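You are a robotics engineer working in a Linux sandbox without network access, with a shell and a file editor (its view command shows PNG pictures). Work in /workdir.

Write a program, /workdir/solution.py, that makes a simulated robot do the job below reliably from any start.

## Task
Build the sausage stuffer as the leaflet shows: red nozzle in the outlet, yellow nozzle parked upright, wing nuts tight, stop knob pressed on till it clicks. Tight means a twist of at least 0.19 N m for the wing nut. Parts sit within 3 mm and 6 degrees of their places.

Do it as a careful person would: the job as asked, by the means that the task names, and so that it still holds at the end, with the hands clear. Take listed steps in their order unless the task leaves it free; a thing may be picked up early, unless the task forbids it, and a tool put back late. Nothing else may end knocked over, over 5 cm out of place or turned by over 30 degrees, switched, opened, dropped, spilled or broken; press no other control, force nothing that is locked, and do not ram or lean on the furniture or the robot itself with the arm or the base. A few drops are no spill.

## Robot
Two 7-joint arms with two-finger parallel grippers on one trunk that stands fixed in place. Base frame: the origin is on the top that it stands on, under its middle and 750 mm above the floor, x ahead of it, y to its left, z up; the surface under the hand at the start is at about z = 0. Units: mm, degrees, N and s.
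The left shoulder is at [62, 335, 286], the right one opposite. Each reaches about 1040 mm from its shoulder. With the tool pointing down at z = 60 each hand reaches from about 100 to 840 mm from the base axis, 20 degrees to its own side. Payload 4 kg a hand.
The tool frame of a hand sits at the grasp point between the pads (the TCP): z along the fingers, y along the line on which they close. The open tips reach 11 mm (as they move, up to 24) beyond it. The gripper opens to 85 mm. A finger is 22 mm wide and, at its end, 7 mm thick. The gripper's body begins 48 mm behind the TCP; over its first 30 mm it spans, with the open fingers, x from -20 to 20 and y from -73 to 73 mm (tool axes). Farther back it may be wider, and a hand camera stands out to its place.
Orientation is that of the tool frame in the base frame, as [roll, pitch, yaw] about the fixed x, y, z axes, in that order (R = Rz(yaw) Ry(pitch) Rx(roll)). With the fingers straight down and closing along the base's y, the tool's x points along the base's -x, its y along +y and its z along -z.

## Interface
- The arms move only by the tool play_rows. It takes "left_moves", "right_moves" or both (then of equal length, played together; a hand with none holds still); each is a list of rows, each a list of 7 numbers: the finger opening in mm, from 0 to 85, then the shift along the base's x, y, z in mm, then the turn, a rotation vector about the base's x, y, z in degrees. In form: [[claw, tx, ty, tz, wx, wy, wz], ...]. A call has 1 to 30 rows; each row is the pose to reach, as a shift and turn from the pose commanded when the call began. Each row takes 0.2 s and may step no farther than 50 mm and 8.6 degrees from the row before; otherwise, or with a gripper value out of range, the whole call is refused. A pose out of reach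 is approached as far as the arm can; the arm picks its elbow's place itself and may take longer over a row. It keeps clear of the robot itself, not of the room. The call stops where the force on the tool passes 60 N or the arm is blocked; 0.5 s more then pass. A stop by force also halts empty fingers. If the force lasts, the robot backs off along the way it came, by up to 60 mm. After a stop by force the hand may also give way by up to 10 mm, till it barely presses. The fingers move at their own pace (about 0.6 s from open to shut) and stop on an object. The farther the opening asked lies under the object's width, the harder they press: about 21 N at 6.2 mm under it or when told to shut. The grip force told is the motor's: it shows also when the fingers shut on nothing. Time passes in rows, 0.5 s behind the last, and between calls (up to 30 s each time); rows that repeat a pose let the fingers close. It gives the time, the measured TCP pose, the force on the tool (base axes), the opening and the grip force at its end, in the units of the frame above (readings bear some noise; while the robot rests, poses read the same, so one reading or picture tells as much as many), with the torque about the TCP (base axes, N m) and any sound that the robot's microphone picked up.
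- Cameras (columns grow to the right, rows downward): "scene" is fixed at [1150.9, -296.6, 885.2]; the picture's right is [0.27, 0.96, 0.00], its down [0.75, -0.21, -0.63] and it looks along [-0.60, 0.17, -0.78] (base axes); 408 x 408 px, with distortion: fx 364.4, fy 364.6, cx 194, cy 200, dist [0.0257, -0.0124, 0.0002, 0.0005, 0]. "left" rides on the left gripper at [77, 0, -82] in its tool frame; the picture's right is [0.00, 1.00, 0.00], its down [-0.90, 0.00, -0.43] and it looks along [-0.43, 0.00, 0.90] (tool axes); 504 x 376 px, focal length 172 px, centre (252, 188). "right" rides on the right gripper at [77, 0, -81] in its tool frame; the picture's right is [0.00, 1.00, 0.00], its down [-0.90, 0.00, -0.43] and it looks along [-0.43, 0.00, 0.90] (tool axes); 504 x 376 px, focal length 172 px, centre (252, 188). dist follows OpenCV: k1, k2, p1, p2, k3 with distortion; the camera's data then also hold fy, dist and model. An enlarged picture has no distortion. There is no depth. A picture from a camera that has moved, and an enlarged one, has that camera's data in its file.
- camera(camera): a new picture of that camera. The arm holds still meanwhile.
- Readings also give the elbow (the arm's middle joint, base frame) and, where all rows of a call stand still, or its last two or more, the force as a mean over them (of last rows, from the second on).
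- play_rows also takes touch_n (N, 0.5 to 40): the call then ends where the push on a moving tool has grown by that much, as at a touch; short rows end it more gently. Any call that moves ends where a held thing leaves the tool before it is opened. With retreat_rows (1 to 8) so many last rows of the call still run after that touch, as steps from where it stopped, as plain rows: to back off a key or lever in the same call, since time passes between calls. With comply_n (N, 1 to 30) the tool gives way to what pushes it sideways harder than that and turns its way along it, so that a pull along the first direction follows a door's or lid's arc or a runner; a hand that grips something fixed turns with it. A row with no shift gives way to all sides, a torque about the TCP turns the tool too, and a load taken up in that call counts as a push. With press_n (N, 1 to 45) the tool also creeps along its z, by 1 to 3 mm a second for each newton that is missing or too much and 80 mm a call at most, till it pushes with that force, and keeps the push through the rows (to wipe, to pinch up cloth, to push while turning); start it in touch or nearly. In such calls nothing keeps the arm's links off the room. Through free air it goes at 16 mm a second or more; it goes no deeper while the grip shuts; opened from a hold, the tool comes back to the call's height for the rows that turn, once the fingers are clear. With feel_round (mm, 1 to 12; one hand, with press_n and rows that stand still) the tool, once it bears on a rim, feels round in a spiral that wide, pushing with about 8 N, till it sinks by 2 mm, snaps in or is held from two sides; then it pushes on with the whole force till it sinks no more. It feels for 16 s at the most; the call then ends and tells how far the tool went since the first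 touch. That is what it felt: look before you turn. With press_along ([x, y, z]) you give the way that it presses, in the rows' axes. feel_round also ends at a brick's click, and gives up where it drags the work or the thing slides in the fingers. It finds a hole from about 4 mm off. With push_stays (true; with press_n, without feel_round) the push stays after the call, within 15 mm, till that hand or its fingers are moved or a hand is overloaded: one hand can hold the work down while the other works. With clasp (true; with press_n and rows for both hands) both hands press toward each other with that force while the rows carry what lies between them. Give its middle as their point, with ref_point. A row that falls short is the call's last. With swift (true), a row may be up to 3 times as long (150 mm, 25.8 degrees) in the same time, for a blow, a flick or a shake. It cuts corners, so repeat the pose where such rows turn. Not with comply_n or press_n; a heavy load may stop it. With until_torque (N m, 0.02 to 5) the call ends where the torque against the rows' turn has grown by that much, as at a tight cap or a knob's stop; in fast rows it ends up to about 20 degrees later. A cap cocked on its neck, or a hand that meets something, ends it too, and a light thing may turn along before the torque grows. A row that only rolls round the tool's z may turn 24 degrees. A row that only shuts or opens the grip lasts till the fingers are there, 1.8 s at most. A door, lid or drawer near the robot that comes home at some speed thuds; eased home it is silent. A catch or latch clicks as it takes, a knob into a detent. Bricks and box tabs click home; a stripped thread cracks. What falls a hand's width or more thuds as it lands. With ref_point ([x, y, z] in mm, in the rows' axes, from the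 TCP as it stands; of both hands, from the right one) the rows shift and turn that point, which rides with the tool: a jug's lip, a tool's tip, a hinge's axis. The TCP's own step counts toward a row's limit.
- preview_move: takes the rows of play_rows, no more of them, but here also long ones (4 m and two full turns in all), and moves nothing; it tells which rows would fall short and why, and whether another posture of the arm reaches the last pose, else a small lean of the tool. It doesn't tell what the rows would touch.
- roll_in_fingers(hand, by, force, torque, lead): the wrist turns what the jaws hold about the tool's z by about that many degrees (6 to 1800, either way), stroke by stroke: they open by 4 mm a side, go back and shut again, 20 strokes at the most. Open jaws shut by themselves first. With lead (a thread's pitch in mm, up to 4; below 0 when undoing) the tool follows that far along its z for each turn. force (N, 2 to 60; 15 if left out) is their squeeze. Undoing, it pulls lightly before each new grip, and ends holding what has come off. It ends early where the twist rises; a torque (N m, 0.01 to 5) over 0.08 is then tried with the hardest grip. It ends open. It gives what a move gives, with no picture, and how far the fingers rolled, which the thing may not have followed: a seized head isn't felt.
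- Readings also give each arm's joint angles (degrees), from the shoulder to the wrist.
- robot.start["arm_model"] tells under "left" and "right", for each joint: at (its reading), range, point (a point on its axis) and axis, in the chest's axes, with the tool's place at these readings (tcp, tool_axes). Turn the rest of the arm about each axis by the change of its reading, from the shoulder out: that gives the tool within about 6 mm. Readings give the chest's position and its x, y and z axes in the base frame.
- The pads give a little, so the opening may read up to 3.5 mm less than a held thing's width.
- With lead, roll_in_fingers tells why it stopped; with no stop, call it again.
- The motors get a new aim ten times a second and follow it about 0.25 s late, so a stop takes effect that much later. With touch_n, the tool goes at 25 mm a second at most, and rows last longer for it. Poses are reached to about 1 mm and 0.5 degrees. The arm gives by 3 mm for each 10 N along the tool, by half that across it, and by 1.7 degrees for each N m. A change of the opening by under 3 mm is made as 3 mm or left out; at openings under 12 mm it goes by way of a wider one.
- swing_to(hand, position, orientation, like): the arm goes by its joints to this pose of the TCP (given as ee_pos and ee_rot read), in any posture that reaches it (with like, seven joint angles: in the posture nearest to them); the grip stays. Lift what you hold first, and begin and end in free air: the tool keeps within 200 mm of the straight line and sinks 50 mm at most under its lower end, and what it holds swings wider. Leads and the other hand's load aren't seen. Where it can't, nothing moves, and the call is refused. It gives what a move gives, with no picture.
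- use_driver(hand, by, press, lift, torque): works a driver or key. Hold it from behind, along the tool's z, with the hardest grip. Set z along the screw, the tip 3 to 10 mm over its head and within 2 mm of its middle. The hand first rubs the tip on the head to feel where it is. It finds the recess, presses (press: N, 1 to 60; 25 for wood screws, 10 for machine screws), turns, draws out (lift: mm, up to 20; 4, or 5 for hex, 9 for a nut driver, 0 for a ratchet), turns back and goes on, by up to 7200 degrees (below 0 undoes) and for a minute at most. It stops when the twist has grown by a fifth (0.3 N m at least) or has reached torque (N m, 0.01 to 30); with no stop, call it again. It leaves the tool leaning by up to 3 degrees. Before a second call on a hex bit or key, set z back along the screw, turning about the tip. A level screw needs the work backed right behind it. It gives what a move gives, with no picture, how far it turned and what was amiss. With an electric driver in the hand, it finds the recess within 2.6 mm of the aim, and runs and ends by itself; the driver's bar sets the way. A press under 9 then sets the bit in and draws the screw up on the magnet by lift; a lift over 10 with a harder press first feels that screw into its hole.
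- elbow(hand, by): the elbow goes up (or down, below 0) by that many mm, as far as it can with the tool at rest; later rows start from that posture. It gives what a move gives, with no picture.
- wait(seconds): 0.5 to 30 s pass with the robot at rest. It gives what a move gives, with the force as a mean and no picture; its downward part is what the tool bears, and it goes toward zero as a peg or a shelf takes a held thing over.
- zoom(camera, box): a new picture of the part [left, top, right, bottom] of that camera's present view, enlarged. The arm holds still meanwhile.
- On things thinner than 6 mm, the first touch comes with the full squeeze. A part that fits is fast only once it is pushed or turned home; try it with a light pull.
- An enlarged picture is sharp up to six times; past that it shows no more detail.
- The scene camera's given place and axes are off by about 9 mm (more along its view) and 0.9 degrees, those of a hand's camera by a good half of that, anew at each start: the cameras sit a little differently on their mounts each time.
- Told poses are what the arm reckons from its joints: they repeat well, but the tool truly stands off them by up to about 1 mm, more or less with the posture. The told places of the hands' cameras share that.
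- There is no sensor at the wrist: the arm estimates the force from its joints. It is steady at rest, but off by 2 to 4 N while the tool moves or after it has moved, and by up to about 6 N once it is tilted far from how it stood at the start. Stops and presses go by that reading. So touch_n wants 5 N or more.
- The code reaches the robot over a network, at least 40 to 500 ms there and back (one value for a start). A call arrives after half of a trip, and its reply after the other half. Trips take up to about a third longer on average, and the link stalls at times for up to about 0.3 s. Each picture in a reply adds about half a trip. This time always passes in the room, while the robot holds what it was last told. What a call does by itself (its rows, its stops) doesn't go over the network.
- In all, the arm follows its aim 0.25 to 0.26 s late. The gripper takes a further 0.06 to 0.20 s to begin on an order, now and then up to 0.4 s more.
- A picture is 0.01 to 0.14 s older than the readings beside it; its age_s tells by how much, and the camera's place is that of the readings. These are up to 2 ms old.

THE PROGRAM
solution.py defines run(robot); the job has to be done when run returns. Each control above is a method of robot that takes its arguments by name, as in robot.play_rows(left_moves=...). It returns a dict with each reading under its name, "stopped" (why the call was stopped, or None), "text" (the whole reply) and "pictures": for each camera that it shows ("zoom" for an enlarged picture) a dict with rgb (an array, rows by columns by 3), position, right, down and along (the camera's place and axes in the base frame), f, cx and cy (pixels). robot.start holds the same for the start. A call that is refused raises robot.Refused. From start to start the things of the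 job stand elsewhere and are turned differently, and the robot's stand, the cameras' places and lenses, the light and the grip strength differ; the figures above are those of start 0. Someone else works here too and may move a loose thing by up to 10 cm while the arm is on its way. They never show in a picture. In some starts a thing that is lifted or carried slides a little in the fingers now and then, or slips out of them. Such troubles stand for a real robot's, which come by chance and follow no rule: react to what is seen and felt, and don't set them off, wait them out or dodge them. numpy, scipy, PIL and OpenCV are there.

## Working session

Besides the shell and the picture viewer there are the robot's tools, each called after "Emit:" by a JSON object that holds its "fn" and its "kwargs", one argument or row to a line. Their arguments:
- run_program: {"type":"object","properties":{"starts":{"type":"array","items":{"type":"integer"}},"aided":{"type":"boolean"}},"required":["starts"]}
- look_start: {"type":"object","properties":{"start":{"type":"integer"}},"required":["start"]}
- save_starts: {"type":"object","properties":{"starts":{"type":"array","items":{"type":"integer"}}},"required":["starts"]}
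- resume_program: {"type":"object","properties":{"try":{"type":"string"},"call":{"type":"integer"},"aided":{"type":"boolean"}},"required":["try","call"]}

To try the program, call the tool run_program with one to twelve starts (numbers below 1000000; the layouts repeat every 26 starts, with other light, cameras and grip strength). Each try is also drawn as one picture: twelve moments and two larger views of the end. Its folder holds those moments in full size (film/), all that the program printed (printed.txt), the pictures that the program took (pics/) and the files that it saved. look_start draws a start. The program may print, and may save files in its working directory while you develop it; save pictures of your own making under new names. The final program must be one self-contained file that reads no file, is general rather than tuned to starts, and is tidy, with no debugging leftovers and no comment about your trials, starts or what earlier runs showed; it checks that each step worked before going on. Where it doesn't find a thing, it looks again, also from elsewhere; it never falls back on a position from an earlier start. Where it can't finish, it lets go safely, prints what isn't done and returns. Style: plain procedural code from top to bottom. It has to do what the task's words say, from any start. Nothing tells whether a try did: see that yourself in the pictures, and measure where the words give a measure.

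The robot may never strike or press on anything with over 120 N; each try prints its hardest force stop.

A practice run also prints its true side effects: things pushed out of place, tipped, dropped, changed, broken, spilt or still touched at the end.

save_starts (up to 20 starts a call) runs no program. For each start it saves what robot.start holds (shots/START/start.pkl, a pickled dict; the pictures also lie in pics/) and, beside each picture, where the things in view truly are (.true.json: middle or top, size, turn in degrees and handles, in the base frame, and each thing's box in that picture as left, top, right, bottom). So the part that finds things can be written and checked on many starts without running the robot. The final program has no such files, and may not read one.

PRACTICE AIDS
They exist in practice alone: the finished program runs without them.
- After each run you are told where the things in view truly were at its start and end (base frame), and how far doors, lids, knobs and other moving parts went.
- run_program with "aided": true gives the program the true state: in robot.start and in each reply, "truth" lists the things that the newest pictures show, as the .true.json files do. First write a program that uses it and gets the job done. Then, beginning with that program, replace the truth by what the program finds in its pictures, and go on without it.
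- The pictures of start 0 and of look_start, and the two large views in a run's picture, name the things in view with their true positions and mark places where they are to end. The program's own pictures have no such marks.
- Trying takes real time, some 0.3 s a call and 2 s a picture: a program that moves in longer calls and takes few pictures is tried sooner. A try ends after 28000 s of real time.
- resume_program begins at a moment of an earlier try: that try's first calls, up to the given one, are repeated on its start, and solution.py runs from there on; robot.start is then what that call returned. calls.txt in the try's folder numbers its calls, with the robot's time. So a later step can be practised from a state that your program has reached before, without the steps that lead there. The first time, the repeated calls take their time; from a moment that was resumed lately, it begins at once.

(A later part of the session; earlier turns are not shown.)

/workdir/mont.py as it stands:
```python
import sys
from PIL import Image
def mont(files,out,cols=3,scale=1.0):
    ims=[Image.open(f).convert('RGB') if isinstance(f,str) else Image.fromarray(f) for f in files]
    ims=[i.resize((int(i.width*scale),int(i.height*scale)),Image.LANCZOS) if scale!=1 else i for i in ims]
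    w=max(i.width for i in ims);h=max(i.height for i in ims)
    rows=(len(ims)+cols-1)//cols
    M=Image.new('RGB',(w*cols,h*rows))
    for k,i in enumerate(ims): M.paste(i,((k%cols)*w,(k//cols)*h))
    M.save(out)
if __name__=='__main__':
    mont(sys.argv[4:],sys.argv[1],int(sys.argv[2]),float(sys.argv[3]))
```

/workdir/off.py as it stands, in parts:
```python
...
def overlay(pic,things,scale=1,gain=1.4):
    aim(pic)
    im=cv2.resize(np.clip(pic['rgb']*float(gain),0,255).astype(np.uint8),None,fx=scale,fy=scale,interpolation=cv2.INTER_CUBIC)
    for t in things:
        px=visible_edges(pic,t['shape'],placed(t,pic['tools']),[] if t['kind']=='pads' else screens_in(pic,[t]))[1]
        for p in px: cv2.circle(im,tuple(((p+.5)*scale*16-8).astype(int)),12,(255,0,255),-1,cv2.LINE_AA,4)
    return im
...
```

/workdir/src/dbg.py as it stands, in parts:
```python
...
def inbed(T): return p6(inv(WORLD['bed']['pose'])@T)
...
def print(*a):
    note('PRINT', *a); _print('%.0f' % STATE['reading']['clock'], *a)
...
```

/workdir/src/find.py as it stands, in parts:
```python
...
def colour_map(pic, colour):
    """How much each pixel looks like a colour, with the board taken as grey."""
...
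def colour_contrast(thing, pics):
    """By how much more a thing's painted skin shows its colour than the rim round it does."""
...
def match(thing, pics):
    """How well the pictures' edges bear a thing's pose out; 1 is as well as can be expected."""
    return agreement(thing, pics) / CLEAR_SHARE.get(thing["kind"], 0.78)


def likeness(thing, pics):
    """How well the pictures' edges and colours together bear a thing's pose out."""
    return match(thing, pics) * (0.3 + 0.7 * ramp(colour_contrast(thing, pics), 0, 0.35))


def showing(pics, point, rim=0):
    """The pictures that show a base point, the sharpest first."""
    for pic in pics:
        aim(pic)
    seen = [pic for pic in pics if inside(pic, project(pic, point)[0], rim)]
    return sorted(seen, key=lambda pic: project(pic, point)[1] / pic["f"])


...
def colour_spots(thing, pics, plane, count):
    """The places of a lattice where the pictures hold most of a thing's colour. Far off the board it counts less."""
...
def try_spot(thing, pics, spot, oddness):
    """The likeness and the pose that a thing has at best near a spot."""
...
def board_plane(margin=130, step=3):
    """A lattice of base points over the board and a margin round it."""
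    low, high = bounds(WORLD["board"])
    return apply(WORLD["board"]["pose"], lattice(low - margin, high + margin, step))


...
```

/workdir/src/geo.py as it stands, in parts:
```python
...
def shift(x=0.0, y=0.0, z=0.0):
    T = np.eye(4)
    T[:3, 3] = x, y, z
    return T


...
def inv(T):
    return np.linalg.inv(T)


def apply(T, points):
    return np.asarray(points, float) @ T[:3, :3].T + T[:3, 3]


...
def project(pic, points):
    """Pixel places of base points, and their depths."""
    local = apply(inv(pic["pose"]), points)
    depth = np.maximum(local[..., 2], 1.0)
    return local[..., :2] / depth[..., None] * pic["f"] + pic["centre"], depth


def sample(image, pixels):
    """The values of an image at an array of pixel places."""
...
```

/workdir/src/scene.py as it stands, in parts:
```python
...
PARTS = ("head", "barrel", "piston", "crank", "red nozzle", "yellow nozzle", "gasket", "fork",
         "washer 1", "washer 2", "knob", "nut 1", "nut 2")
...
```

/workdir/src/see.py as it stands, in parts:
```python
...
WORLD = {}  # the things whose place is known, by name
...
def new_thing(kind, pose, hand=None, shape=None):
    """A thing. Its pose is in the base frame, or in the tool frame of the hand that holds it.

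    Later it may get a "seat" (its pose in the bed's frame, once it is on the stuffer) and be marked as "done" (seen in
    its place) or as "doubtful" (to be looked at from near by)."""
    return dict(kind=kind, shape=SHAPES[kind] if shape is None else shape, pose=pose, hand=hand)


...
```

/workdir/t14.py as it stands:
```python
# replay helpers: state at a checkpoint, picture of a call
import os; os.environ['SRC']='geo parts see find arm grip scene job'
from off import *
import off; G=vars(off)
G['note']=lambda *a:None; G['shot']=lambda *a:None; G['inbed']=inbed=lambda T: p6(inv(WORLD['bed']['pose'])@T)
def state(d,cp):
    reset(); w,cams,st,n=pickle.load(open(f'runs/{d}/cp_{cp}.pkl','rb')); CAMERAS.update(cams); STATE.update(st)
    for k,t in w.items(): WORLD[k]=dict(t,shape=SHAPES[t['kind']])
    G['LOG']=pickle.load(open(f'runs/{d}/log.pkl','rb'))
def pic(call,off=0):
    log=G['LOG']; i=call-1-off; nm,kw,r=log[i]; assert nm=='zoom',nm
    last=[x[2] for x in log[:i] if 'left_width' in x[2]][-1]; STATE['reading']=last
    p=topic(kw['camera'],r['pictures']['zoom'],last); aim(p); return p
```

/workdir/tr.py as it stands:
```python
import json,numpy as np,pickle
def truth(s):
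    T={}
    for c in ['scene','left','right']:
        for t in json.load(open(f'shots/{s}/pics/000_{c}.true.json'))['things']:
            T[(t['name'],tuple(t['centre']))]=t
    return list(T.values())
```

Emit:
{"fn": "run_program", "kwargs": {
  "starts": [338,341,342,344,345,348,350,351]
}}

```text
start 338: the program ran to its end; ended at 1051 s after 490 calls; force stops 0; side effects: none; picture: runs/036_start338/film.png
truly, at the start (base frame, mm): barrel gasket middle [755.0, -365.0, 23.0], turned 135.0 degrees; stuffer barrel middle [608.0, -308.0, 72.0], turned 51.0 degrees; stuffer piston middle [827.0, -258.0, 104.0], turned -54.0 degrees; gear head middle [201.0, 127.0, 38.0], turned -64.0 degrees; thick washer middle [668.0, -102.0, 22.0], turned 135.0 degrees; thick washer middle [629.0, -63.0, 22.0], turned 135.0 degrees; stuffer crank middle [732.0, -208.0, 25.0], turned 135.0 degrees; wide nozzle middle [338.0, 207.0, 34.0], turned 169.0 degrees; thin nozzle middle [383.0, 125.0, 70.0], turned 131.0 degrees; nozzle fork middle [503.0, 63.0, 47.0], turned 135.0 degrees; wing nut middle [524.0, 41.0, 23.0], turned 111.0 degrees; wing nut middle [560.0, 105.0, 11.0], turned 77.0 degrees; stop knob middle [530.0, -28.0, 26.0], turned -12.0 degrees; sausage stuffer leaflet middle [431.0, -487.0, 133.0], turned 133.0 degrees; stuffer bed middle [445.0, -119.0, 113.0], turned 135.0 degrees; stuffer board middle [484.0, -95.0, 16.0], turned 135.0 degrees
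truly, at the end (base frame, mm): barrel gasket middle [460.0, -135.0, 65.0], turned -95.0 degrees; stuffer barrel middle [460.0, -135.0, 128.0], turned 85.0 degrees; stuffer piston middle [460.0, -135.0, 167.0], turned -36.0 degrees; gear head middle [474.0, -149.0, 208.0], turned 135.0 degrees; thick washer middle [412.0, -181.0, 200.0], turned -149.0 degrees; thick washer middle [506.0, -88.0, 200.0], turned -177.0 degrees; stuffer crank middle [530.0, -204.0, 180.0], turned 135.0 degrees; wide nozzle middle [377.0, -51.0, 46.0], turned -42.0 degrees; thin nozzle middle [451.0, -40.0, 84.0], turned -173.0 degrees; nozzle fork middle [393.0, -68.0, 61.0], turned -45.0 degrees; wing nut middle [413.0, -181.0, 212.0], turned -23.0 degrees; wing nut middle [506.0, -87.0, 212.0], turned 169.0 degrees; stop knob middle [460.0, -135.0, 261.0], turned -83.0 degrees; sausage stuffer leaflet middle [431.0, -487.0, 133.0], turned 133.0 degrees
end 1051

start 341: the program ran to its end; ended at 916 s after 431 calls; force stops 0; side effects: none; picture: runs/036_start341/film.png
truly, at the start (base frame, mm): barrel gasket middle [755.0, -224.0, 23.0], turned 135.0 degrees; stuffer barrel middle [590.0, -116.0, 72.0], turned -167.0 degrees; stuffer piston middle [635.0, -260.0, 104.0], turned -167.0 degrees; gear head middle [241.0, 158.0, 38.0], turned 84.0 degrees; thick washer middle [668.0, 39.0, 22.0], turned 135.0 degrees; thick washer middle [629.0, 78.0, 22.0], turned 135.0 degrees; stuffer crank middle [732.0, -66.0, 25.0], turned 135.0 degrees; wide nozzle middle [338.0, 348.0, 34.0], turned 169.0 degrees; thin nozzle middle [503.0, 147.0, 70.0], turned 86.0 degrees; nozzle fork middle [503.0, 204.0, 47.0], turned 135.0 degrees; wing nut middle [667.0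, -172.0, 23.0], turned -1.0 degrees; wing nut middle [344.0, 247.0, 23.0], turned -62.0 degrees; stop knob middle [824.0, -130.0, 26.0], turned -128.0 degrees; sausage stuffer leaflet middle [446.0, -333.0, 133.0], turned 138.0 degrees; stuffer bed middle [445.0, 22.0, 113.0], turned 135.0 degrees; stuffer board middle [484.0, 46.0, 16.0], turned 135.0 degrees
truly, at the end (base frame, mm): barrel gasket middle [460.0, 7.0, 65.0], turned -135.0 degrees; stuffer barrel middle [459.0, 7.0, 128.0], turned -146.0 degrees; stuffer piston middle [458.0, 8.0, 167.0], turned -135.0 degrees; gear head middle [473.0, -7.0, 208.0], turned 135.0 degrees; thick washer middle [412.0, -39.0, 200.0], turned -146.0 degrees; thick washer middle [505.0, 53.0, 200.0], turned 180.0 degrees; stuffer crank middle [528.0, -62.0, 180.0], turned 135.0 degrees; wide nozzle middle [376.0, 90.0, 46.0], turned -126.0 degrees; thin nozzle middle [450.0, 101.0, 84.0], turned 119.0 degrees; nozzle fork middle [393.0, 73.0, 61.0], turned 135.0 degrees; wing nut middle [506.0, 54.0, 212.0], turned -48.0 degrees; wing nut middle [412.0, -40.0, 212.0], turned 39.0 degrees; stop knob middle [458.0, 8.0, 261.0], turned -115.0 degrees; sausage stuffer leaflet middle [446.0, -332.0, 133.0], turned 138.0 degrees
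end 916

start 342: the program ran to its end; ended at 874 s after 453 calls; force stops 0; side effects: none; picture: runs/036_start342/film.png
truly, at the start (base frame, mm): barrel gasket middle [755.0, -295.0, 23.0], turned 135.0 degrees; stuffer barrel middle [619.0, -224.0, 72.0], turned -48.0 degrees; stuffer piston middle [661.0, -371.0, 104.0], turned 135.0 degrees; gear head middle [126.0, 110.0, 38.0], turned 180.0 degrees; thick washer middle [668.0, -32.0, 22.0], turned 135.0 degrees; thick washer middle [629.0, 7.0, 22.0], turned 135.0 degrees; stuffer crank middle [732.0, -137.0, 25.0], turned 135.0 degrees; wide nozzle middle [338.0, 278.0, 34.0], turned 168.0 degrees; thin nozzle middle [230.0, 257.0, 70.0], turned 32.0 degrees; nozzle fork middle [503.0, 133.0, 47.0], turned 135.0 degrees; wing nut middle [514.0, -180.0, 23.0], turned 30.0 degrees; wing nut middle [328.0, 143.0, 23.0], turned -86.0 degrees; stop knob middle [337.0, 38.0, 26.0], turned 108.0 degrees; sausage stuffer leaflet middle [444.0, -422.0, 133.0], turned 130.0 degrees; stuffer bed middle [445.0, -49.0, 113.0], turned 135.0 degrees; stuffer board middle [484.0, -25.0, 16.0], turned 135.0 degrees
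truly, at the end (base frame, mm): barrel gasket middle [460.0, -64.0, 65.0], turned -132.0 degrees; stuffer barrel middle [459.0, -63.0, 128.0], turned -24.0 degrees; stuffer piston middle [459.0, -63.0, 167.0], turned 169.0 degrees; gear head middle [473.0, -78.0, 208.0], turned 135.0 degrees; thick washer middle [412.0, -110.0, 200.0], turned -167.0 degrees; thick washer middle [506.0, -17.0, 200.0], turned 150.0 degrees; stuffer crank middle [528.0, -134.0, 180.0], turned 135.0 degrees; wide nozzle middle [376.0, 19.0, 46.0], turned -22.0 degrees; thin nozzle middle [451.0, 30.0, 84.0], turned 46.0 degrees; nozzle fork middle [394.0, 2.0, 61.0], turned 136.0 degrees; wing nut middle [506.0, -17.0, 212.0], turned 19.0 degrees; wing nut middle [413.0, -110.0, 212.0], turned -25.0 degrees; stop knob middle [459.0, -63.0, 261.0], turned 31.0 degrees; sausage stuffer leaflet middle [444.0, -422.0, 133.0], turned 130.0 degrees
end 874

start 344: the program ran to its end; ended at 1104 s after 484 calls; force stops 0; side effects: none; picture: runs/036_start344/film.png
truly, at the start (base frame, mm): barrel gasket middle [755.0, -295.0, 23.0], turned 135.0 degrees; stuffer barrel middle [579.0, -246.0, 72.0], turned -173.0 degrees; stuffer piston middle [670.0, -358.0, 104.0], turned 50.0 degrees; gear head middle [194.0, 195.0, 38.0], turned 113.0 degrees; thick washer middle [668.0, -32.0, 22.0], turned 135.0 degrees; thick washer middle [629.0, 7.0, 22.0], turned 135.0 degrees; stuffer crank middle [732.0, -137.0, 25.0], turned 135.0 degrees; wide nozzle middle [338.0, 278.0, 34.0], turned 169.0 degrees; thin nozzle middle [598.0, 139.0, 58.0], turned 141.0 degrees; nozzle fork middle [503.0, 133.0, 47.0], turned 135.0 degrees; wing nut middle [548.0, -125.0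, 23.0], turned 173.0 degrees; wing nut middle [721.0, 0.0, 11.0], turned 26.0 degrees; stop knob middle [570.0, -7.0, 26.0], turned -168.0 degrees; sausage stuffer leaflet middle [466.0, -406.0, 133.0], turned 138.0 degrees; stuffer board middle [484.0, -25.0, 16.0], turned 135.0 degrees; stuffer bed middle [445.0, -49.0, 113.0], turned 135.0 degrees
truly, at the end (base frame, mm): barrel gasket middle [458.0, -63.0, 65.0], turned 115.0 degrees; stuffer barrel middle [458.0, -63.0, 128.0], turned -151.0 degrees; stuffer piston middle [458.0, -63.0, 167.0], turned 75.0 degrees; gear head middle [473.0, -77.0, 208.0], turned 135.0 degrees; thick washer middle [412.0, -109.0, 200.0], turned -164.0 degrees; thick washer middle [505.0, -16.0, 200.0], turned 147.0 degrees; stuffer crank middle [528.0, -133.0, 180.0], turned 135.0 degrees; wide nozzle middle [376.0, 20.0, 46.0], turned -64.0 degrees; thin nozzle middle [451.0, 29.0, 84.0], turned -103.0 degrees; nozzle fork middle [393.0, 2.0, 61.0], turned 135.0 degrees; wing nut middle [412.0, -110.0, 212.0], turned 31.0 degrees; wing nut middle [506.0, -17.0, 212.0], turned 134.0 degrees; stop knob middle [458.0, -63.0, 261.0], turned -165.0 degrees; sausage stuffer leaflet middle [466.0, -406.0, 133.0], turned 138.0 degrees
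end 1104

start 345: the program ran to its end; ended at 1048 s after 481 calls; force stops 0; side effects: none; picture: runs/036_start345/film.png
truly, at the start (base frame, mm): barrel gasket middle [790.0, -330.0, 23.0], turned 135.0 degrees; stuffer barrel middle [678.0, -283.0, 72.0], turned 65.0 degrees; stuffer piston middle [697.0, -406.0, 104.0], turned 135.0 degrees; gear head middle [214.0, 93.0, 38.0], turned 74.0 degrees; thick washer middle [704.0, -67.0, 22.0], turned 135.0 degrees; thick washer middle [665.0, -28.0, 22.0], turned 135.0 degrees; stuffer crank middle [767.0, -172.0, 25.0], turned 135.0 degrees; wide nozzle middle [373.0, 242.0, 34.0], turned 169.0 degrees; thin nozzle middle [425.0, 117.0, 70.0], turned -4.0 degrees; nozzle fork middle [539.0, 98.0, 47.0], turned 135.0 degrees; wing nut middle [533.0, -211.0, 23.0], turned -4.0 degrees; wing nut middle [320.0, -49.0, 23.0], turned -101.0 degrees; stop knob middle [572.0, 18.0, 26.0], turned 7.0 degrees; sausage stuffer leaflet middle [451.0, -441.0, 133.0], turned 134.0 degrees; stuffer bed middle [480.0, -84.0, 113.0], turned 135.0 degrees; stuffer board middle [520.0, -60.0, 16.0], turned 135.0 degrees
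truly, at the end (base frame, mm): barrel gasket middle [495.0, -99.0, 65.0], turned -139.0 degrees; stuffer barrel middle [495.0, -99.0, 128.0], turned 89.0 degrees; stuffer piston middle [494.0, -98.0, 167.0], turned 166.0 degrees; gear head middle [508.0, -113.0, 208.0], turned 135.0 degrees; thick washer middle [448.0, -145.0, 200.0], turned -158.0 degrees; thick washer middle [542.0, -52.0, 200.0], turned 104.0 degrees; stuffer crank middle [564.0, -169.0, 180.0], turned 135.0 degrees; wide nozzle middle [412.0, -16.0, 46.0], turned -26.0 degrees; thin nozzle middle [487.0, -5.0, 84.0], turned 35.0 degrees; nozzle fork middle [429.0, -32.0, 61.0], turned 135.0 degrees; wing nut middle [448.0, -145.0, 212.0], turned 177.0 degrees; wing nut middle [541.0, -52.0, 212.0], turned -17.0 degrees; stop knob middle [494.0, -98.0, 261.0], turned 166.0 degrees; sausage stuffer leaflet middle [451.0, -441.0, 133.0], turned 134.0 degrees
end 1048

start 348: the program ran to its end; ended at 987 s after 470 calls; force stops 0; side effects: none; picture: runs/036_start348/film.png
truly, at the start (base frame, mm): barrel gasket middle [755.0, -224.0, 23.0], turned 135.0 degrees; stuffer barrel middle [606.0, -121.0, 72.0], turned -132.0 degrees; stuffer piston middle [668.0, -278.0, 104.0], turned 51.0 degrees; gear head middle [170.0, 209.0, 38.0], turned 82.0 degrees; thick washer middle [668.0, 39.0, 22.0], turned 135.0 degrees; thick washer middle [629.0, 78.0, 22.0], turned 135.0 degrees; stuffer crank middle [732.0, -66.0, 25.0], turned 135.0 degrees; wide nozzle middle [338.0, 348.0, 34.0], turned 169.0 degrees; thin nozzle middle [575.0, 214.0, 58.0], turned -75.0 degrees; nozzle fork middle [503.0, 204.0, 47.0], turned 135.0 degrees; wing nut middle [527.0, 165.0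, 23.0], turned -135.0 degrees; wing nut middle [481.0, 313.0, 11.0], turned 59.0 degrees; stop knob middle [574.0, -193.0, 26.0], turned 31.0 degrees; sausage stuffer leaflet middle [426.0, -333.0, 133.0], turned 133.0 degrees; stuffer bed middle [445.0, 22.0, 113.0], turned 135.0 degrees; stuffer board middle [484.0, 46.0, 16.0], turned 135.0 degrees
truly, at the end (base frame, mm): barrel gasket middle [459.0, 8.0, 65.0], turned 91.0 degrees; stuffer barrel middle [459.0, 7.0, 128.0], turned -104.0 degrees; stuffer piston middle [459.0, 8.0, 167.0], turned 92.0 degrees; gear head middle [473.0, -6.0, 208.0], turned 135.0 degrees; thick washer middle [412.0, -38.0, 200.0], turned 29.0 degrees; thick washer middle [506.0, 54.0, 200.0], turned -149.0 degrees; stuffer crank middle [529.0, -61.0, 180.0], turned 135.0 degrees; wide nozzle middle [376.0, 90.0, 46.0], turned -127.0 degrees; thin nozzle middle [451.0, 101.0, 84.0], turned 24.0 degrees; nozzle fork middle [394.0, 74.0, 61.0], turned -45.0 degrees; wing nut middle [506.0, 54.0, 212.0], turned -114.0 degrees; wing nut middle [413.0, -39.0, 212.0], turned 133.0 degrees; stop knob middle [459.0, 8.0, 261.0], turned 45.0 degrees; sausage stuffer leaflet middle [426.0, -333.0, 133.0], turned 133.0 degrees
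end 987

start 350: the program ran to its end; ended at 1240 s after 520 calls; force stops 0; side effects: none; picture: runs/036_start350/film.png
truly, at the start (base frame, mm): barrel gasket middle [754.0, -224.0, 23.0], turned 135.0 degrees; stuffer barrel middle [645.0, -160.0, 72.0], turned -138.0 degrees; stuffer piston middle [661.0, -301.0, 104.0], turned 135.0 degrees; gear head middle [254.0, 183.0, 38.0], turned 103.0 degrees; thick washer middle [668.0, 39.0, 22.0], turned 135.0 degrees; thick washer middle [629.0, 78.0, 22.0], turned 135.0 degrees; stuffer crank middle [732.0, -67.0, 25.0], turned 135.0 degrees; wide nozzle middle [338.0, 348.0, 34.0], turned 169.0 degrees; thin nozzle middle [137.0, 300.0, 70.0], turned -127.0 degrees; nozzle fork middle [503.0, 204.0, 47.0], turned 135.0 degrees; wing nut middle [458.0, 327.0, 15.0], turned -37.0 degrees; wing nut middle [528.0, -70.0, 23.0], turned -93.0 degrees; stop knob middle [564.0, -116.0, 26.0], turned 179.0 degrees; stuffer bed middle [445.0, 22.0, 113.0], turned 135.0 degrees; stuffer board middle [484.0, 46.0, 16.0], turned 135.0 degrees; sausage stuffer leaflet middle [470.0, -322.0, 133.0], turned 135.0 degrees
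truly, at the end (base frame, mm): barrel gasket middle [460.0, 7.0, 65.0], turned -144.0 degrees; stuffer barrel middle [459.0, 7.0, 128.0], turned -110.0 degrees; stuffer piston middle [459.0, 8.0, 167.0], turned 180.0 degrees; gear head middle [473.0, -6.0, 208.0], turned 135.0 degrees; thick washer middle [412.0, -39.0, 200.0], turned 18.0 degrees; thick washer middle [506.0, 55.0, 200.0], turned 179.0 degrees; stuffer crank middle [529.0, -62.0, 180.0], turned 135.0 degrees; wide nozzle middle [376.0, 90.0, 46.0], turned -124.0 degrees; thin nozzle middle [451.0, 101.0, 84.0], turned 28.0 degrees; nozzle fork middle [393.0, 73.0, 61.0], turned -45.0 degrees; wing nut middle [506.0, 54.0, 212.0], turned 119.0 degrees; wing nut middle [413.0, -39.0, 212.0], turned -71.0 degrees; stop knob middle [459.0, 8.0, 261.0], turned 149.0 degrees; sausage stuffer leaflet middle [470.0, -322.0, 133.0], turned 135.0 degrees
437 nut 1: it slipped out of the fingers
485 nut 1: it slipped out of the fingers
end 1239

start 351: the program ran to its end; ended at 972 s after 471 calls; force stops 0; side effects: none; picture: runs/036_start351/film.png
truly, at the start (base frame, mm): barrel gasket middle [755.0, -436.0, 23.0], turned 135.0 degrees; stuffer barrel middle [646.0, -366.0, 72.0], turned 9.0 degrees; stuffer piston middle [661.0, -512.0, 104.0], turned 135.0 degrees; gear head middle [266.0, -13.0, 38.0], turned 0.0 degrees; thick washer middle [668.0, -173.0, 22.0], turned 135.0 degrees; thick washer middle [629.0, -134.0, 22.0], turned 135.0 degrees; stuffer crank middle [732.0, -279.0, 25.0], turned 135.0 degrees; wide nozzle middle [338.0, 136.0, 34.0], turned 169.0 degrees; thin nozzle middle [520.0, -44.0, 70.0], turned 52.0 degrees; nozzle fork middle [503.0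, -8.0, 47.0], turned 135.0 degrees; wing nut middle [474.0, 113.0, 11.0], turned 52.0 degrees; wing nut middle [237.0, -177.0, 12.0], turned -89.0 degrees; stop knob middle [543.0, -273.0, 26.0], turned 148.0 degrees; sausage stuffer leaflet middle [417.0, -532.0, 133.0], turned 134.0 degrees; stuffer bed middle [445.0, -190.0, 113.0], turned 135.0 degrees; stuffer board middle [484.0, -166.0, 16.0], turned 135.0 degrees
truly, at the end (base frame, mm): barrel gasket middle [459.0, -206.0, 65.0], turned -135.0 degrees; stuffer barrel middle [459.0, -205.0, 128.0], turned 24.0 degrees; stuffer piston middle [459.0, -205.0, 167.0], turned 162.0 degrees; gear head middle [474.0, -220.0, 208.0], turned 134.0 degrees; thick washer middle [411.0, -251.0, 200.0], turned -145.0 degrees; thick washer middle [506.0, -159.0, 200.0], turned 156.0 degrees; stuffer crank middle [528.0, -276.0, 180.0], turned 134.0 degrees; wide nozzle middle [377.0, -121.0, 46.0], turned -85.0 degrees; thin nozzle middle [451.0, -112.0, 84.0], turned 115.0 degrees; nozzle fork middle [394.0, -138.0, 61.0], turned 134.0 degrees; wing nut middle [412.0, -252.0, 212.0], turned 168.0 degrees; wing nut middle [506.0, -159.0, 212.0], turned 164.0 degrees; stop knob middle [459.0, -205.0, 261.0], turned 172.0 degrees; sausage stuffer leaflet middle [417.0, -532.0, 133.0], turned 134.0 degrees
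end 972
```

```bash
cd /workdir; python3 an.py 036 2>&1 | cut -c1-220 | head -120
```

```text
== 036_start338 [490 1051s] end cpu 171
   [41 69s] found nut 2 0.74 [97.85 -239.57 -12.36 0.19 0.05 -56.46]
   [41 69s] found nut 2 0.74 [97.85 -239.57 -12.36 0.19 0.05 -56.46]
   [46 111s] closer nut 2 1.22 [96.16 -241.3 -11.2 0.02 0.36 -57.76]
   [466 997s] slide fork short 23.36 F [1.3 0.2 1.6] w 26.10
   [467 1009s] play_rows the right tool went since the first touch: [1.9, -3.1, -23.1] | stopped in row 2 (right hand): it sank and bears again, or is held from two sides; t
   gas 1.16/0.9/0, bar 0.92/3.2/0, bar 1.08/0.8/0, pis 1.09/3.5/0, pis 0.58/2.0/1, pis 0.87/1.3/0, hea 0.95/0.7/0, was1 0.94/0.7/0, was2 0.95/0.2/0, (set nut), (set nut), <snap>, kno 1.01/1.3/0, cra 0.96/4.3/2, TAMP, cra
   strokes 1 1 1 1 1 1 1 1 1 1 1 2 2 2 2 2 2 2 2 2 2 2 | 2:42! 1:46! 2:7! 1:6!
== 036_start341 [431 916s] end cpu 96
   [146 285s] confirm washer 2 [0.48 0.68 8.06 0.02 -0.07 -0. ] 0.97 [-70.55 -170.06 7.84 -0.04 0.01 72.97]
   [378 820s] bed [-1.01 0.69 0.33 -0. -0. 0.28] 0.29 154.76
   gas 1.19/1.3/0, bar 1.02/0.9/0, pis 0.77/1.5/0, hea 0.88/0.3/0, was1 0.96/0.7/1, was2 0.94/0.6/0, <snap | stopp>, kno 0.93/2.4/0, cra 1.05/4.9/2, TAMP, cra 0.79/0.7/2, red 1.09/1.8/2, for 1.19/1.4/2, yel 1.13/0.4/0
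   strokes 1 1 1 1 1 1 1 1 1 1 2 2 2 2 2 2 2 2 2 2 2 2:87! | 2:2! 1:151 2:0! 1:29!
== 036_start342 [453 874s] end cpu 116
   gas 1.21/1.2/0, bar 0.97/2.5/0, pis 0.84/0.8/0, hea 1.00/0.6/0, was1 0.97/0.7/0, was2 0.93/0.3/0, (set nut), <snap | stopp>, kno 0.91/0.7/0, cra 0.93/5.0/3, TAMP, cra 0.76/0.4/2, red 1.14/0.8/2, for 1.22/0.5/1, yel 1.
   strokes 1 1 1 1 1 1 1 1 1 1 1 2 2 2 2 2 2 2 2 2 2 | 2 1:53! 2:14! 1:1!
== 036_start344 [484 1104s] end cpu 166
   [155 318s] confirm washer 2 [-0.04 0.91 7.57 -0.01 0.11 -0. ] 1.04 [-70.59 -169.65 7.67 -0.1 0.11 83.55]
   gas 1.20/1.1/0, bar 0.97/0.8/0, pis 0.65/1.0/1, hea 0.89/0.4/0, was1 0.95/0.4/0, was2 0.94/0.9/0, (set nut), (set nut), <snap | stopp>, kno 0.98/0.6/0, cra 0.93/5.0/2, TAMP, cra 0.77/1.0/2, red 1.11/1.1/2, for 1.17/1.
   strokes 1 1 1 1 1 1 1 1 1 1 2 2 2 2 2 2 2 2 2 2 2 | 2:78! 1:150 2:2! 1:33!
== 036_start345 [481 1048s] end cpu 143
   [41 72s] found yellow nozzle 0.19 [-528.42 165.74 -9.09 3.43 14.13 -29.25]
   [109 227s] held head [2.8 -0.4 1.25] [-0.09 5.53 -0.13] 1.00
   [141 287s] slide washer 1 short 3.78 F [-2.4 0.1 6.3] w 22.80
   [142 296s] play_rows the right tool went since the first touch: [0.7, 0.5, -7.9] | stopped in row 2 (right hand): it sank and bears again, or is held from two sides; the 
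   [456 1006s] closer yellow nozzle 1.08 [201.24 -103.72 -0.83 -0.23 0.15 -133.31]
   gas 1.20/1.2/0, bar 1.03/0.4/0, pis 0.92/0.3/0, hea 0.96/0.6/0, was1 0.94/0.4/0, was2 0.97/0.5/0, (set nut), <snap | stopp>, kno 0.97/1.6/0, cra 0.95/5.7/3, TAMP, cra 0.77/0.7/2, red 1.14/0.1/3, for 1.21/1.9/2, yel 1.
   strokes 1 1 1 1 1 1 1 1 1 1 2 2 2 2 2 2 2 2 2 2 | 2 1:168 2:47! 1:42! 2:2!
== 036_start348 [470 987s] end cpu 132
   [153 281s] confirm washer 2 [-1.47 1.17 7.58 0.09 0.2 0. ] 0.99 [-70.59 -169.99 7.72 0.03 0.14 -21.61]
   [254 525s] held nut [0.05 -0.01 0.19] [-0.11 -0.22 0.61] 0.69
   [412 875s] bed [-0.23 0.8 0.08 -0. -0. 0.27] 0.46 151.38
   [441 932s] line fork held [-0.05 0.36 0.54] [-0.05 -2.15 -0.16] 1.27 bed [0.13 0.43 -0.2 ] 0.79
   gas 1.19/1.0/0, bar 1.06/0.5/0, pis 0.75/1.1/0, hea 0.93/0.8/0, was1 0.94/0.7/0, was2 0.95/1.1/0, (set nut), (set nut), <snap | stopp>, kno 0.90/0.5/0, cra 1.01/3.8/3, TAMP, cra 0.78/1.3/2, red 1.11/0.1/2, for 1.22/1.
   strokes 1 1 1 1 1 1 1 1 1 1 2 2 2 2 2 2 2 2 2 2 2 | 2:82! 1:152 2:0! 1:27!
== 036_start350 [520 1239s] end cpu 260
   [43 79s] found nut 2 0.63 [222.61 -223.24 -2.89 111.1 19.81 116.01]
   [43 79s] found nut 2 0.63 [222.61 -223.24 -2.89 111.1 19.81 116.01]
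   [48 122s] closer nut 2 1.15 [226.82 -216.81 -3.24 9.97 80.41 -146.65]
   [157 369s] confirm washer 2 [0.01 0.43 7. 0.03 -0. -0. ] 1.01 [-70.38 -170.68 7.81 -0.04 0.06 58.53]
   [190 431s] held nut [-0.1 0.13 0.23] [-0.06 -0.15 0.13] 0.69
   [192 437s] play_rows heard: thud | stopped in row 6 (right hand): the held thing left the tool; the commanded pose is now the measured one
   [192 437s] PRINT nut 1: it slipped out of the fingers
   [202 456s] closer nut 1 1.22 [-106.94 15.73 -0.46 -0.04 -0.09 -48.37]
   [210 479s] held nut [0.07 -0.14 0.34] [-0.17 -0.51 0.31] 0.69
   [211 485s] play_rows heard: thud | stopped in row 16 (right hand): the held thing left the tool; the commanded pose is now the measured one
   [211 485s] PRINT nut 1: it slipped out of the fingers
   [222 509s] closer nut 1 1.19 [-38.48 -109.36 -1.15 -0.19 -0.01 -86.55]
   [231 537s] held nut [-0.23 0.11 -0.17] [0.07 -0.3 0.43] 0.59
   [233 543s] held nut [-0.21 0.11 -0.23] [0.09 -0.12 -0.07] 0.63
   [307 746s] held nut [0.28 -0.1 0.15] [-0.22 -0.45 -0.76] 0.43
   [311 758s] held nut [0.12 0.15 0.09] [0.22 0.01 -0.2 ] 0.38
   [423 1031s] held crank [-0.41 -0.07 0.03] [-0.24 -3.07 0.11] 1.04
   gas 1.15/0.8/0, bar 1.08/0.6/0, pis 0.86/0.6/0, hea 0.89/0.6/0, was1 0.89/0.3/0, was2 0.92/0.6/1, <thud | stopp>, <thud | stopp>, (set nut), (set nut), <snap | stopp>, kno 0.89/1.3/0, cra 0.98/5.2/2, TAMP, cra 0.76/1.
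   strokes 1 1 1 1 1 1 1 1 1 1 1 2 2 2 2 2 2 2 2 2 2 2 | 2:36! 1:23!
== 036_start351 [471 972s] end cpu 147
   [47 117s] closer nut 2 1.14 [177.53 135.18 -11.31 0.17 17.54 134.14]
   [189 375s] held nut [0.03 -0. 0.19] [-0.12 0.05 0.28] 0.64
   [191 382s] held nut [0.19 0. 0.31] [-0.05 -0.17 0.16] 0.64
   [270 573s] held nut [-0.03 0.12 0.21] [0.48 -0. 0.62] 0.57
   [415 886s] bed [-0.24 0.45 -0.06 -0. 0. 0.24] 0.64 244.99
   gas 1.21/1.8/0, bar 1.00/0.6/0, pis 0.84/1.5/0, hea 0.92/0.4/0, was1 0.97/0.9/0, was2 0.95/0.5/0, (set nut), (set nut), <snap | stopp>, kno 1.00/1.2/0, cra 0.95/4.1/2, TAMP, cra 0.79/0.9/2, red 1.11/0.6/3, for 1.17/1.
   strokes 1 1 1 1 1 1 1 1 1 1 1 2 2 2 2 2 2 2 2 2 2 2 | 2:37! 1:24!
```

View /workdir/runs/036_start350/film.png

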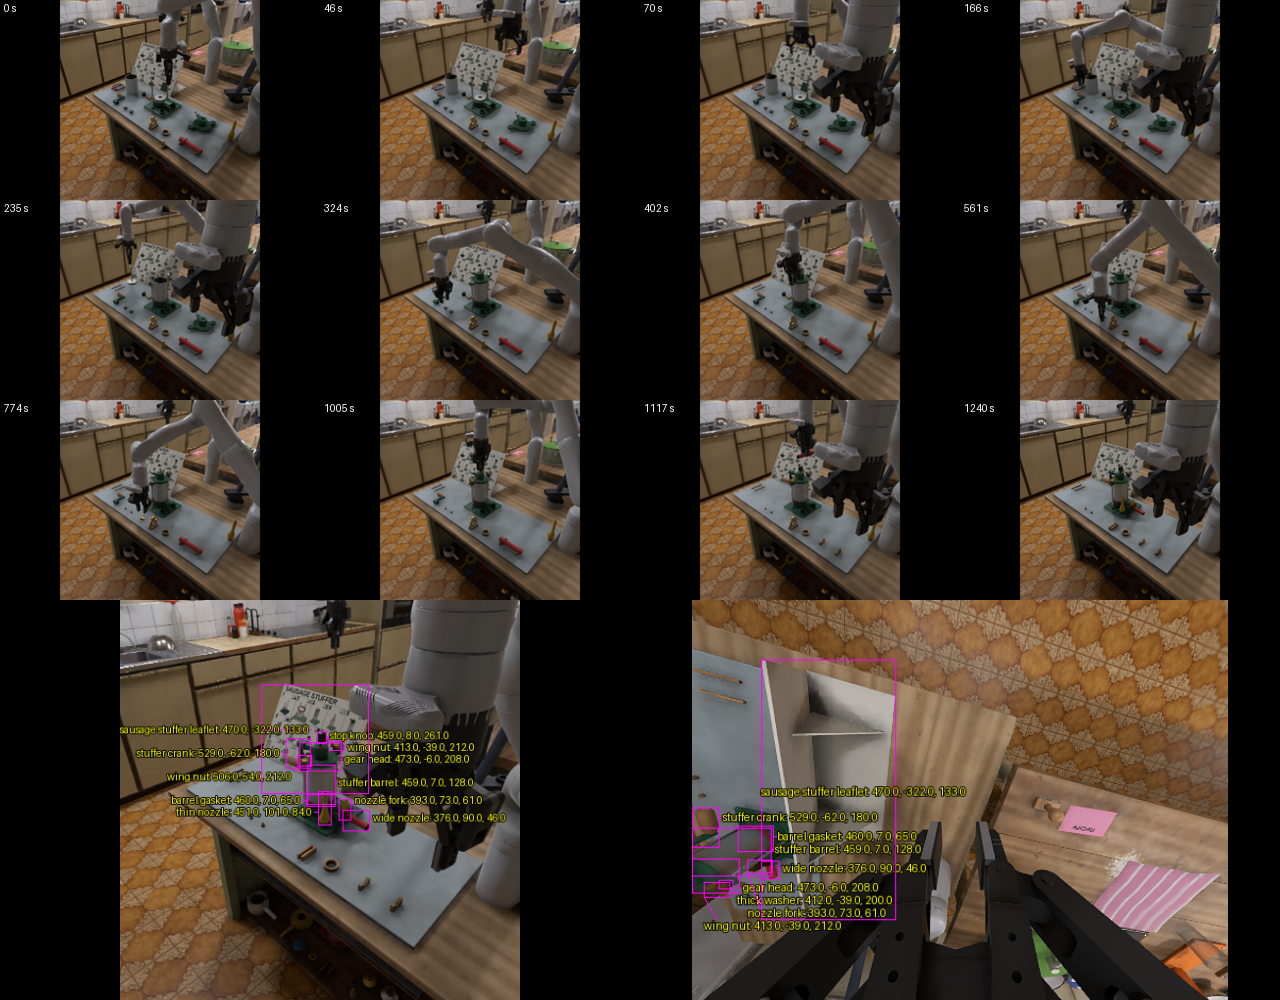

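```bash
cd /workdir; head -30 runs/036_start345/notes.txt | cut -c1-160; cat t19.py | head -60; ls runs/036_start345 | head -30; cat off.py
```

```text
[13 34s] left cam [-1.26  0.08 -9.61  0.3   0.13  0.21] bed [496.1  -98.71  12.52   0.     0.   134.85] 1.00 0.88
[29 60s] right cam [-0.42 -1.24  8.19  0.17  0.42 -0.23] bed [495.83 -99.18  12.3    0.     0.   135.2 ] 1.06 0.98
[41 72s] leaflet 1.15 [-211.35  275.08  -10.95    0.84    0.36   -0.45]
[41 72s] found head 1.01 [344.65  43.27  -0.64  -0.35  -0.28 -61.32]
[41 72s] found barrel 1.03 [-258.82    1.1    -0.26   -0.47   -0.46 -137.1 ]
[41 72s] found piston 1.01 [-360.76   76.77   -0.53   -0.45    0.38 -132.29]
[41 72s] found crank 0.91 [-200.   -174.41   13.26  -69.45  -67.27   70.68]
[41 72s] found red nozzle 0.95 [ 269.62 -155.46   21.66  127.76   -0.74  126.13]
[41 72s] found yellow nozzle 0.19 [-528.42  165.74   -9.09    3.43   14.13  -29.25]
[41 72s] found gasket 1.15 [-371.74  -44.13    7.89    0.45   -0.08 -127.25]
[41 72s] found fork 0.99 [ 108.44 -169.66    0.13    0.19   -1.79   -0.15]
[41 72s] found washer 1 1.06 [-124.79 -169.35    7.83   -0.04   -0.02 -132.7 ]
[41 72s] found washer 2 1.12 [ -69.9  -169.6     7.86   -0.02   -0.02 -140.2 ]
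[41 72s] found knob 1.01 [  27.68 -136.93   -0.01    0.09   -0.39 -135.2 ]
[41 72s] found nut 1 1.06 [-105.82   52.31    0.06    0.32    0.13 -139.19]
[41 72s] found nut 2 0.96 [159.31  87.65  -0.48   0.13   0.32 -55.92]
[41 72s] checkpoint gasket cpu 67
[41 72s] take gasket right cost 5.29 span 7 lean 0.37
[43 108s] confirm gasket [ 0.24  0.5  -0.41  0.07  0.68  0.  ] 1.15 [-371.51  -43.63    7.49    0.16    0.32    1.71]
[46 113s] confirm gasket [ 0.1  -0.27 -0.09  0.09 -0.23 -0.  ] 1.12 [-371.4   -43.89    7.4     0.25    0.09    1.71]
[48 116s] width 7.10 off [-0.17 -0.08 -0.28  0.04  0.09  0.09] F [ 0.2 -0.5 -0.4]
[54 129s] bed [ 0.25  0.34  0.08 -0.    0.   -0.  ] 0.98 2053.60
[55 129s] held gasket [-0.55  0.46 -0.35] [ 0.63  0.56 -0.01] 1.06
[55 129s]   miss [ 0.06 -0.73 22.07] 0.94
[57 132s] line gasket held [ 0.05 -0.12 -0.1 ] [-0.   -0.07  0.  ] 1.03 bed [-0.52  0.3   0.01] 0.97
[57 132s]   miss [ 0.07 -0.2   0.29] 0.27
[58 135s] slide gasket short -0.81 F [-1.6  0.3 -0.7] w 7.10
[61 138s] inspect gasket 1.20 gap 1.21 tilt 0.30 [-1.04 -0.18 49.61 -0.11  0.32 89.92]
[61 138s] checkpoint barrel cpu 71
[61 138s] take barrel right cost 1.38 span 80 lean 0.51
# offline regression of find_parts on logged surveys:  python3 t19.py run_dir...
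from t14 import *
from tr import truth
def survey_pics(log):
    end=next(i for i,l in enumerate(log) if i>30 and l[0]=='play_rows' and 'touch_n' in l[1]); out=[]
    for i in range(1,end-2):
        if log[i-1][0]!='zoom' and all(log[i+k][0]=='zoom' for k in range(3)): out+=[pic(i+1),pic(i+2)]
    return out[:10]
for d in sys.argv[1:]:
    try: state(d,'gasket')
    except FileNotFoundError: continue
    P=survey_pics(G['LOG']); [WORLD.pop(n,None) for n in PARTS]; S={}
    G['note']=lambda w,n,s,p: S.update({n:s}); t=time.time(); find_parts(P)
    TR=truth(int(d.split('start')[1])%26); bad=[]
    for n in PARTS:
        if n not in WORLD: bad.append('%s MISSING %.2f'%(n,S[n])); continue
        th=WORLD[n]; c=[np.array(x['centre']) for x in TR if KIND[x['name']]==th['kind']]
        if not c: continue
        e=min(norm((middle(th)-x)[:2]) for x in c)
        if e>9 or th['doubtful']: bad.append('%s %.2f err %.0f%s'%(n,S[n],e,' doubt' if th['doubtful'] else ''))
    print(d,len(P),'%.0fs'%(time.time()-t),' '.join('%s%.2f'%(n[:2],S[n]) for n in PARTS if S[n]<0.9),'|',', '.join(bad),flush=True)
calls.txt
cp_barrel.pkl
cp_crank.pkl
cp_fork.pkl
cp_gasket.pkl
cp_head.pkl
cp_knob.pkl
cp_nut_1.pkl
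cp_nut_2.pkl
cp_piston.pkl
cp_red_nozzle.pkl
cp_tighten.pkl
cp_washer_1.pkl
cp_washer_2.pkl
cp_yellow_nozzle.pkl
film
film.png
log.pkl
notes.txt
o_0041_0.jpg
o_0041_1.jpg
o_0041_2.jpg
o_0041_3.jpg
o_0041_4.jpg
o_0041_5.jpg
o_0041_6.jpg
o_0041_7.jpg
o_0041_8.jpg
o_0041_9.jpg
o_0043_0.jpg
# offline helpers: load the library and a logged run
import pickle,sys,time,os,json,glob
for f in os.environ.get('SRC','geo parts see').split():
    exec(compile(open(f'/workdir/src/{f}.py').read(),f'src/{f}.py','exec'))
from mont import mont
np.set_printoptions(precision=2,suppress=True,linewidth=170)
def toolof(r,h):
    T=shift(*r[h+'_ee_pos']); T[:3,:3]=Rotation.from_euler('xyz',r[h+'_ee_rot'],degrees=True).as_matrix(); return T
def topic(cam,p,r):
    T=shift(*p['position']); U,_,Vt=np.linalg.svd(np.column_stack([p['right'],p['down'],p['along']])); T[:3,:3]=U@Vt
    return dict(camera=cam,rgb=p['rgb'],told=T,pose=T,f=p['f'],centre=np.array([p['cx']-.5,p['cy']-.5]),blurred={},edges={},colours={},
      tools={h:toolof(r,h) for h in HANDS},widths={h:r[h+'_width'] for h in HANDS})
def loadlog(d):
    log=pickle.load(open(glob.glob(f'/workdir/runs/{d}/log.pkl')[0],'rb')); last=None; P=[]
    for n,kw,r in log:
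        if 'left_width' in r: last=r
        if n=='zoom': P.append(topic(kw['camera'],r['pictures']['zoom'],last))
    return log,P
def reset():
    WORLD.clear()
    for c in HANDS+('scene',): CAMERAS[c]=dict(shape=[],pose=np.eye(4))
def overlay(pic,things,scale=1,gain=1.4):
    aim(pic)
    im=cv2.resize(np.clip(pic['rgb']*float(gain),0,255).astype(np.uint8),None,fx=scale,fy=scale,interpolation=cv2.INTER_CUBIC)
    for t in things:
        px=visible_edges(pic,t['shape'],placed(t,pic['tools']),[] if t['kind']=='pads' else screens_in(pic,[t]))[1]
        for p in px: cv2.circle(im,tuple(((p+.5)*scale*16-8).astype(int)),12,(255,0,255),-1,cv2.LINE_AA,4)
    return im
def p6(T): return np.r_[T[:3,3],rotvec(T)]
KIND={'barrel gasket':'gasket','stuffer barrel':'barrel','stuffer piston':'piston','gear head':'head','thick washer':'washer','stuffer crank':'crank','wide nozzle':'red nozzle','thin nozzle':'yellow nozzle','nozzle fork':'fork','wing nut':'nut','stop knob':'knob','stuffer bed':'bed','sausage stuffer leaflet':'leaflet','stuffer board':'board'}
def mid(kind):
    c=corners(SHAPES[kind],np.eye(4)); return (c.min(0)+c.max(0))/2
def truepose(t):
    k=KIND[t['name']]; R=turn(z=t['yaw'])
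    if k=='red nozzle': R=turn(z=135)@turn(y=90)
    if k=='crank': R=turn(z=135)@turn(y=-90)@turn(z=90)
    return shift(*t['centre'])@R@shift(*-mid(k))
```

```bash
cd /workdir; cat t14.py | head -30; cat > t21.py <<'E'
from t14 import *
def survey_pics(log):
    end=next(i for i,l in enumerate(log) if i>30 and l[0]=='play_rows' and 'touch_n' in l[1]); out=[]
    for i in range(1,end-2):
        if log[i-1][0]!='zoom' and all(log[i+k][0]=='zoom' for k in range(3)): out+=[pic(i+1),pic(i+2)]
    return out[:10]
state('036_start345','gasket'); P=survey_pics(G['LOG'])
B=WORLD['bed']['pose']; p=apply(B,[201.24,-103.72,0]); t=new_thing('yellow nozzle',shift(*p))
V=showing(P,p+40*Z,0); print(len(V))
ims=[]
for v in V[:3]:
    ims.append(overlay(v,[t],1,1.0)); ims.append(np.dstack([(colour_map(v,'yellow')*255).astype(np.uint8)]*3))
    px=project(v,p+np.array([[0,0,z] for z in (10,40,70,100)]))[0]; print(sample(v['rgb'].astype(np.float32),px), sample(colour_map(v,'yellow'),px))
cv2.imwrite('/tmp/y.png',np.vstack([np.hstack(ims[i:i+2]) for i in range(0,len(ims),2)])[...,::-1])
print(likeness(t,V[:3]),match(t,V[:3]),colour_contrast(t,V[:3]))
print([apply(inv(B),s).round() for s in colour_spots(t,P,board_plane(),14)])
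E
OMP_NUM_THREADS=1 python3 t21.py
```

```text
# replay helpers: state at a checkpoint, picture of a call
import os; os.environ['SRC']='geo parts see find arm grip scene job'
from off import *
import off; G=vars(off)
G['note']=lambda *a:None; G['shot']=lambda *a:None; G['inbed']=inbed=lambda T: p6(inv(WORLD['bed']['pose'])@T)
def state(d,cp):
    reset(); w,cams,st,n=pickle.load(open(f'runs/{d}/cp_{cp}.pkl','rb')); CAMERAS.update(cams); STATE.update(st)
    for k,t in w.items(): WORLD[k]=dict(t,shape=SHAPES[t['kind']])
    G['LOG']=pickle.load(open(f'runs/{d}/log.pkl','rb'))
def pic(call,off=0):
    log=G['LOG']; i=call-1-off; nm,kw,r=log[i]; assert nm=='zoom',nm
    last=[x[2] for x in log[:i] if 'left_width' in x[2]][-1]; STATE['reading']=last
    p=topic(kw['camera'],r['pictures']['zoom'],last); aim(p); return p
3
[[169.91 132.72  46.36]
 [ 94.76  69.95  14.53]
 [ 11.86   4.58   0.  ]
 [  2.76   0.27   0.  ]] [1.   0.82 0.   0.  ]
[[ 85.02  61.34  23.91]
 [ 83.33  59.45  22.69]
 [ 83.88  62.14  24.88]
 [176.65 141.08  71.38]] [0.68 0.64 0.79 0.82]
[[186.12 146.12  38.  ]
 [196.66 155.    40.06]
 [196.78 155.    40.16]
 [192.53 152.59  40.96]] [1. 1. 1. 1.]
1.0296566184296467 1.0296566184296467 0.7673863768577576
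[array([ 201., -105.,   -0.]), array([-506.,  149.,   -0.]), array([ 312., -240.,   -0.]), array([ 441., -240.,   -0.]), array([-509.,   86.,   -0.]), array([ 249., -240.,   -0.]), array([-510.,   29.,   -0.]), array([-551.,  167.,   -0.]), array([ 120., -240.,   -0.]), array([ 369., -240.,   -0.]), array([-507., -145.,   -0.]), array([-560.,  254.,   -0.]), array([ 249., -105.,   -0.]), array([-506.,  197.,   -0.])]
```

View /tmp/y.png

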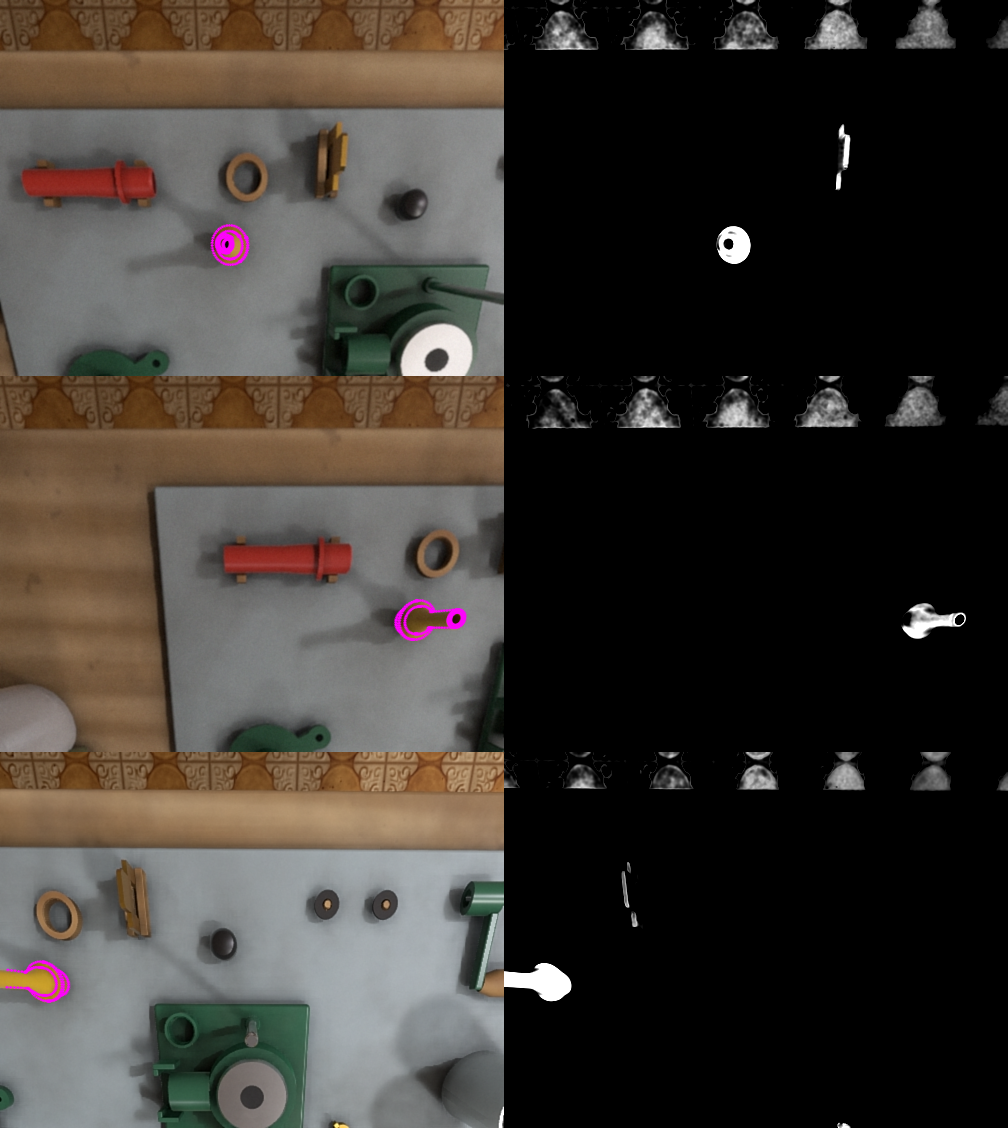

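```bash
cd /workdir; cat >> t21.py <<'E'
for n in PARTS[5:]: WORLD.pop(n,None)
for p in P: p['colours']={}
sp=colour_spots(t,P,board_plane(),14); print([apply(inv(B),s).round() for s in sp])
for s in sp[:3]:
    sure,T=try_spot(t,P,s,0); print(sure,inbed(T))
E
OMP_NUM_THREADS=1 python3 t21.py | tail -5
```

```text
[array([ 201., -105.,   -0.]), array([-506.,  149.,   -0.]), array([ 312., -240.,   -0.]), array([ 441., -240.,   -0.]), array([-509.,   86.,   -0.]), array([ 249., -240.,   -0.]), array([-510.,   29.,   -0.]), array([-551.,  167.,   -0.]), array([ 120., -240.,   -0.]), array([ 369., -240.,   -0.]), array([-507., -145.,   -0.]), array([-560.,  254.,   -0.]), array([ 249., -105.,   -0.]), array([-506.,  197.,   -0.])]
[array([ 201., -102.,   -0.]), array([-506.,  149.,   -0.]), array([ 312., -240.,   -0.]), array([ 441., -240.,   -0.]), array([-509.,   86.,   -0.]), array([-551.,  167.,   -0.]), array([ 249., -240.,   -0.]), array([-510.,   32.,   -0.]), array([-507., -145.,   -0.]), array([ 369., -240.,   -0.]), array([ 120., -240.,   -0.]), array([-560.,  254.,   -0.]), array([-506.,  197.,   -0.]), array([-554.,  104.,   -0.])]
0.0 [ 201.24 -103.72    0.     -0.     -0.   -135.2 ]
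0.12187300345036575 [-523.38  165.24  -12.02   -0.67    0.04 -141.72]
0.053273162623097794 [ 318.09 -267.78  -12.11   -0.33    0.16 -141.73]
```

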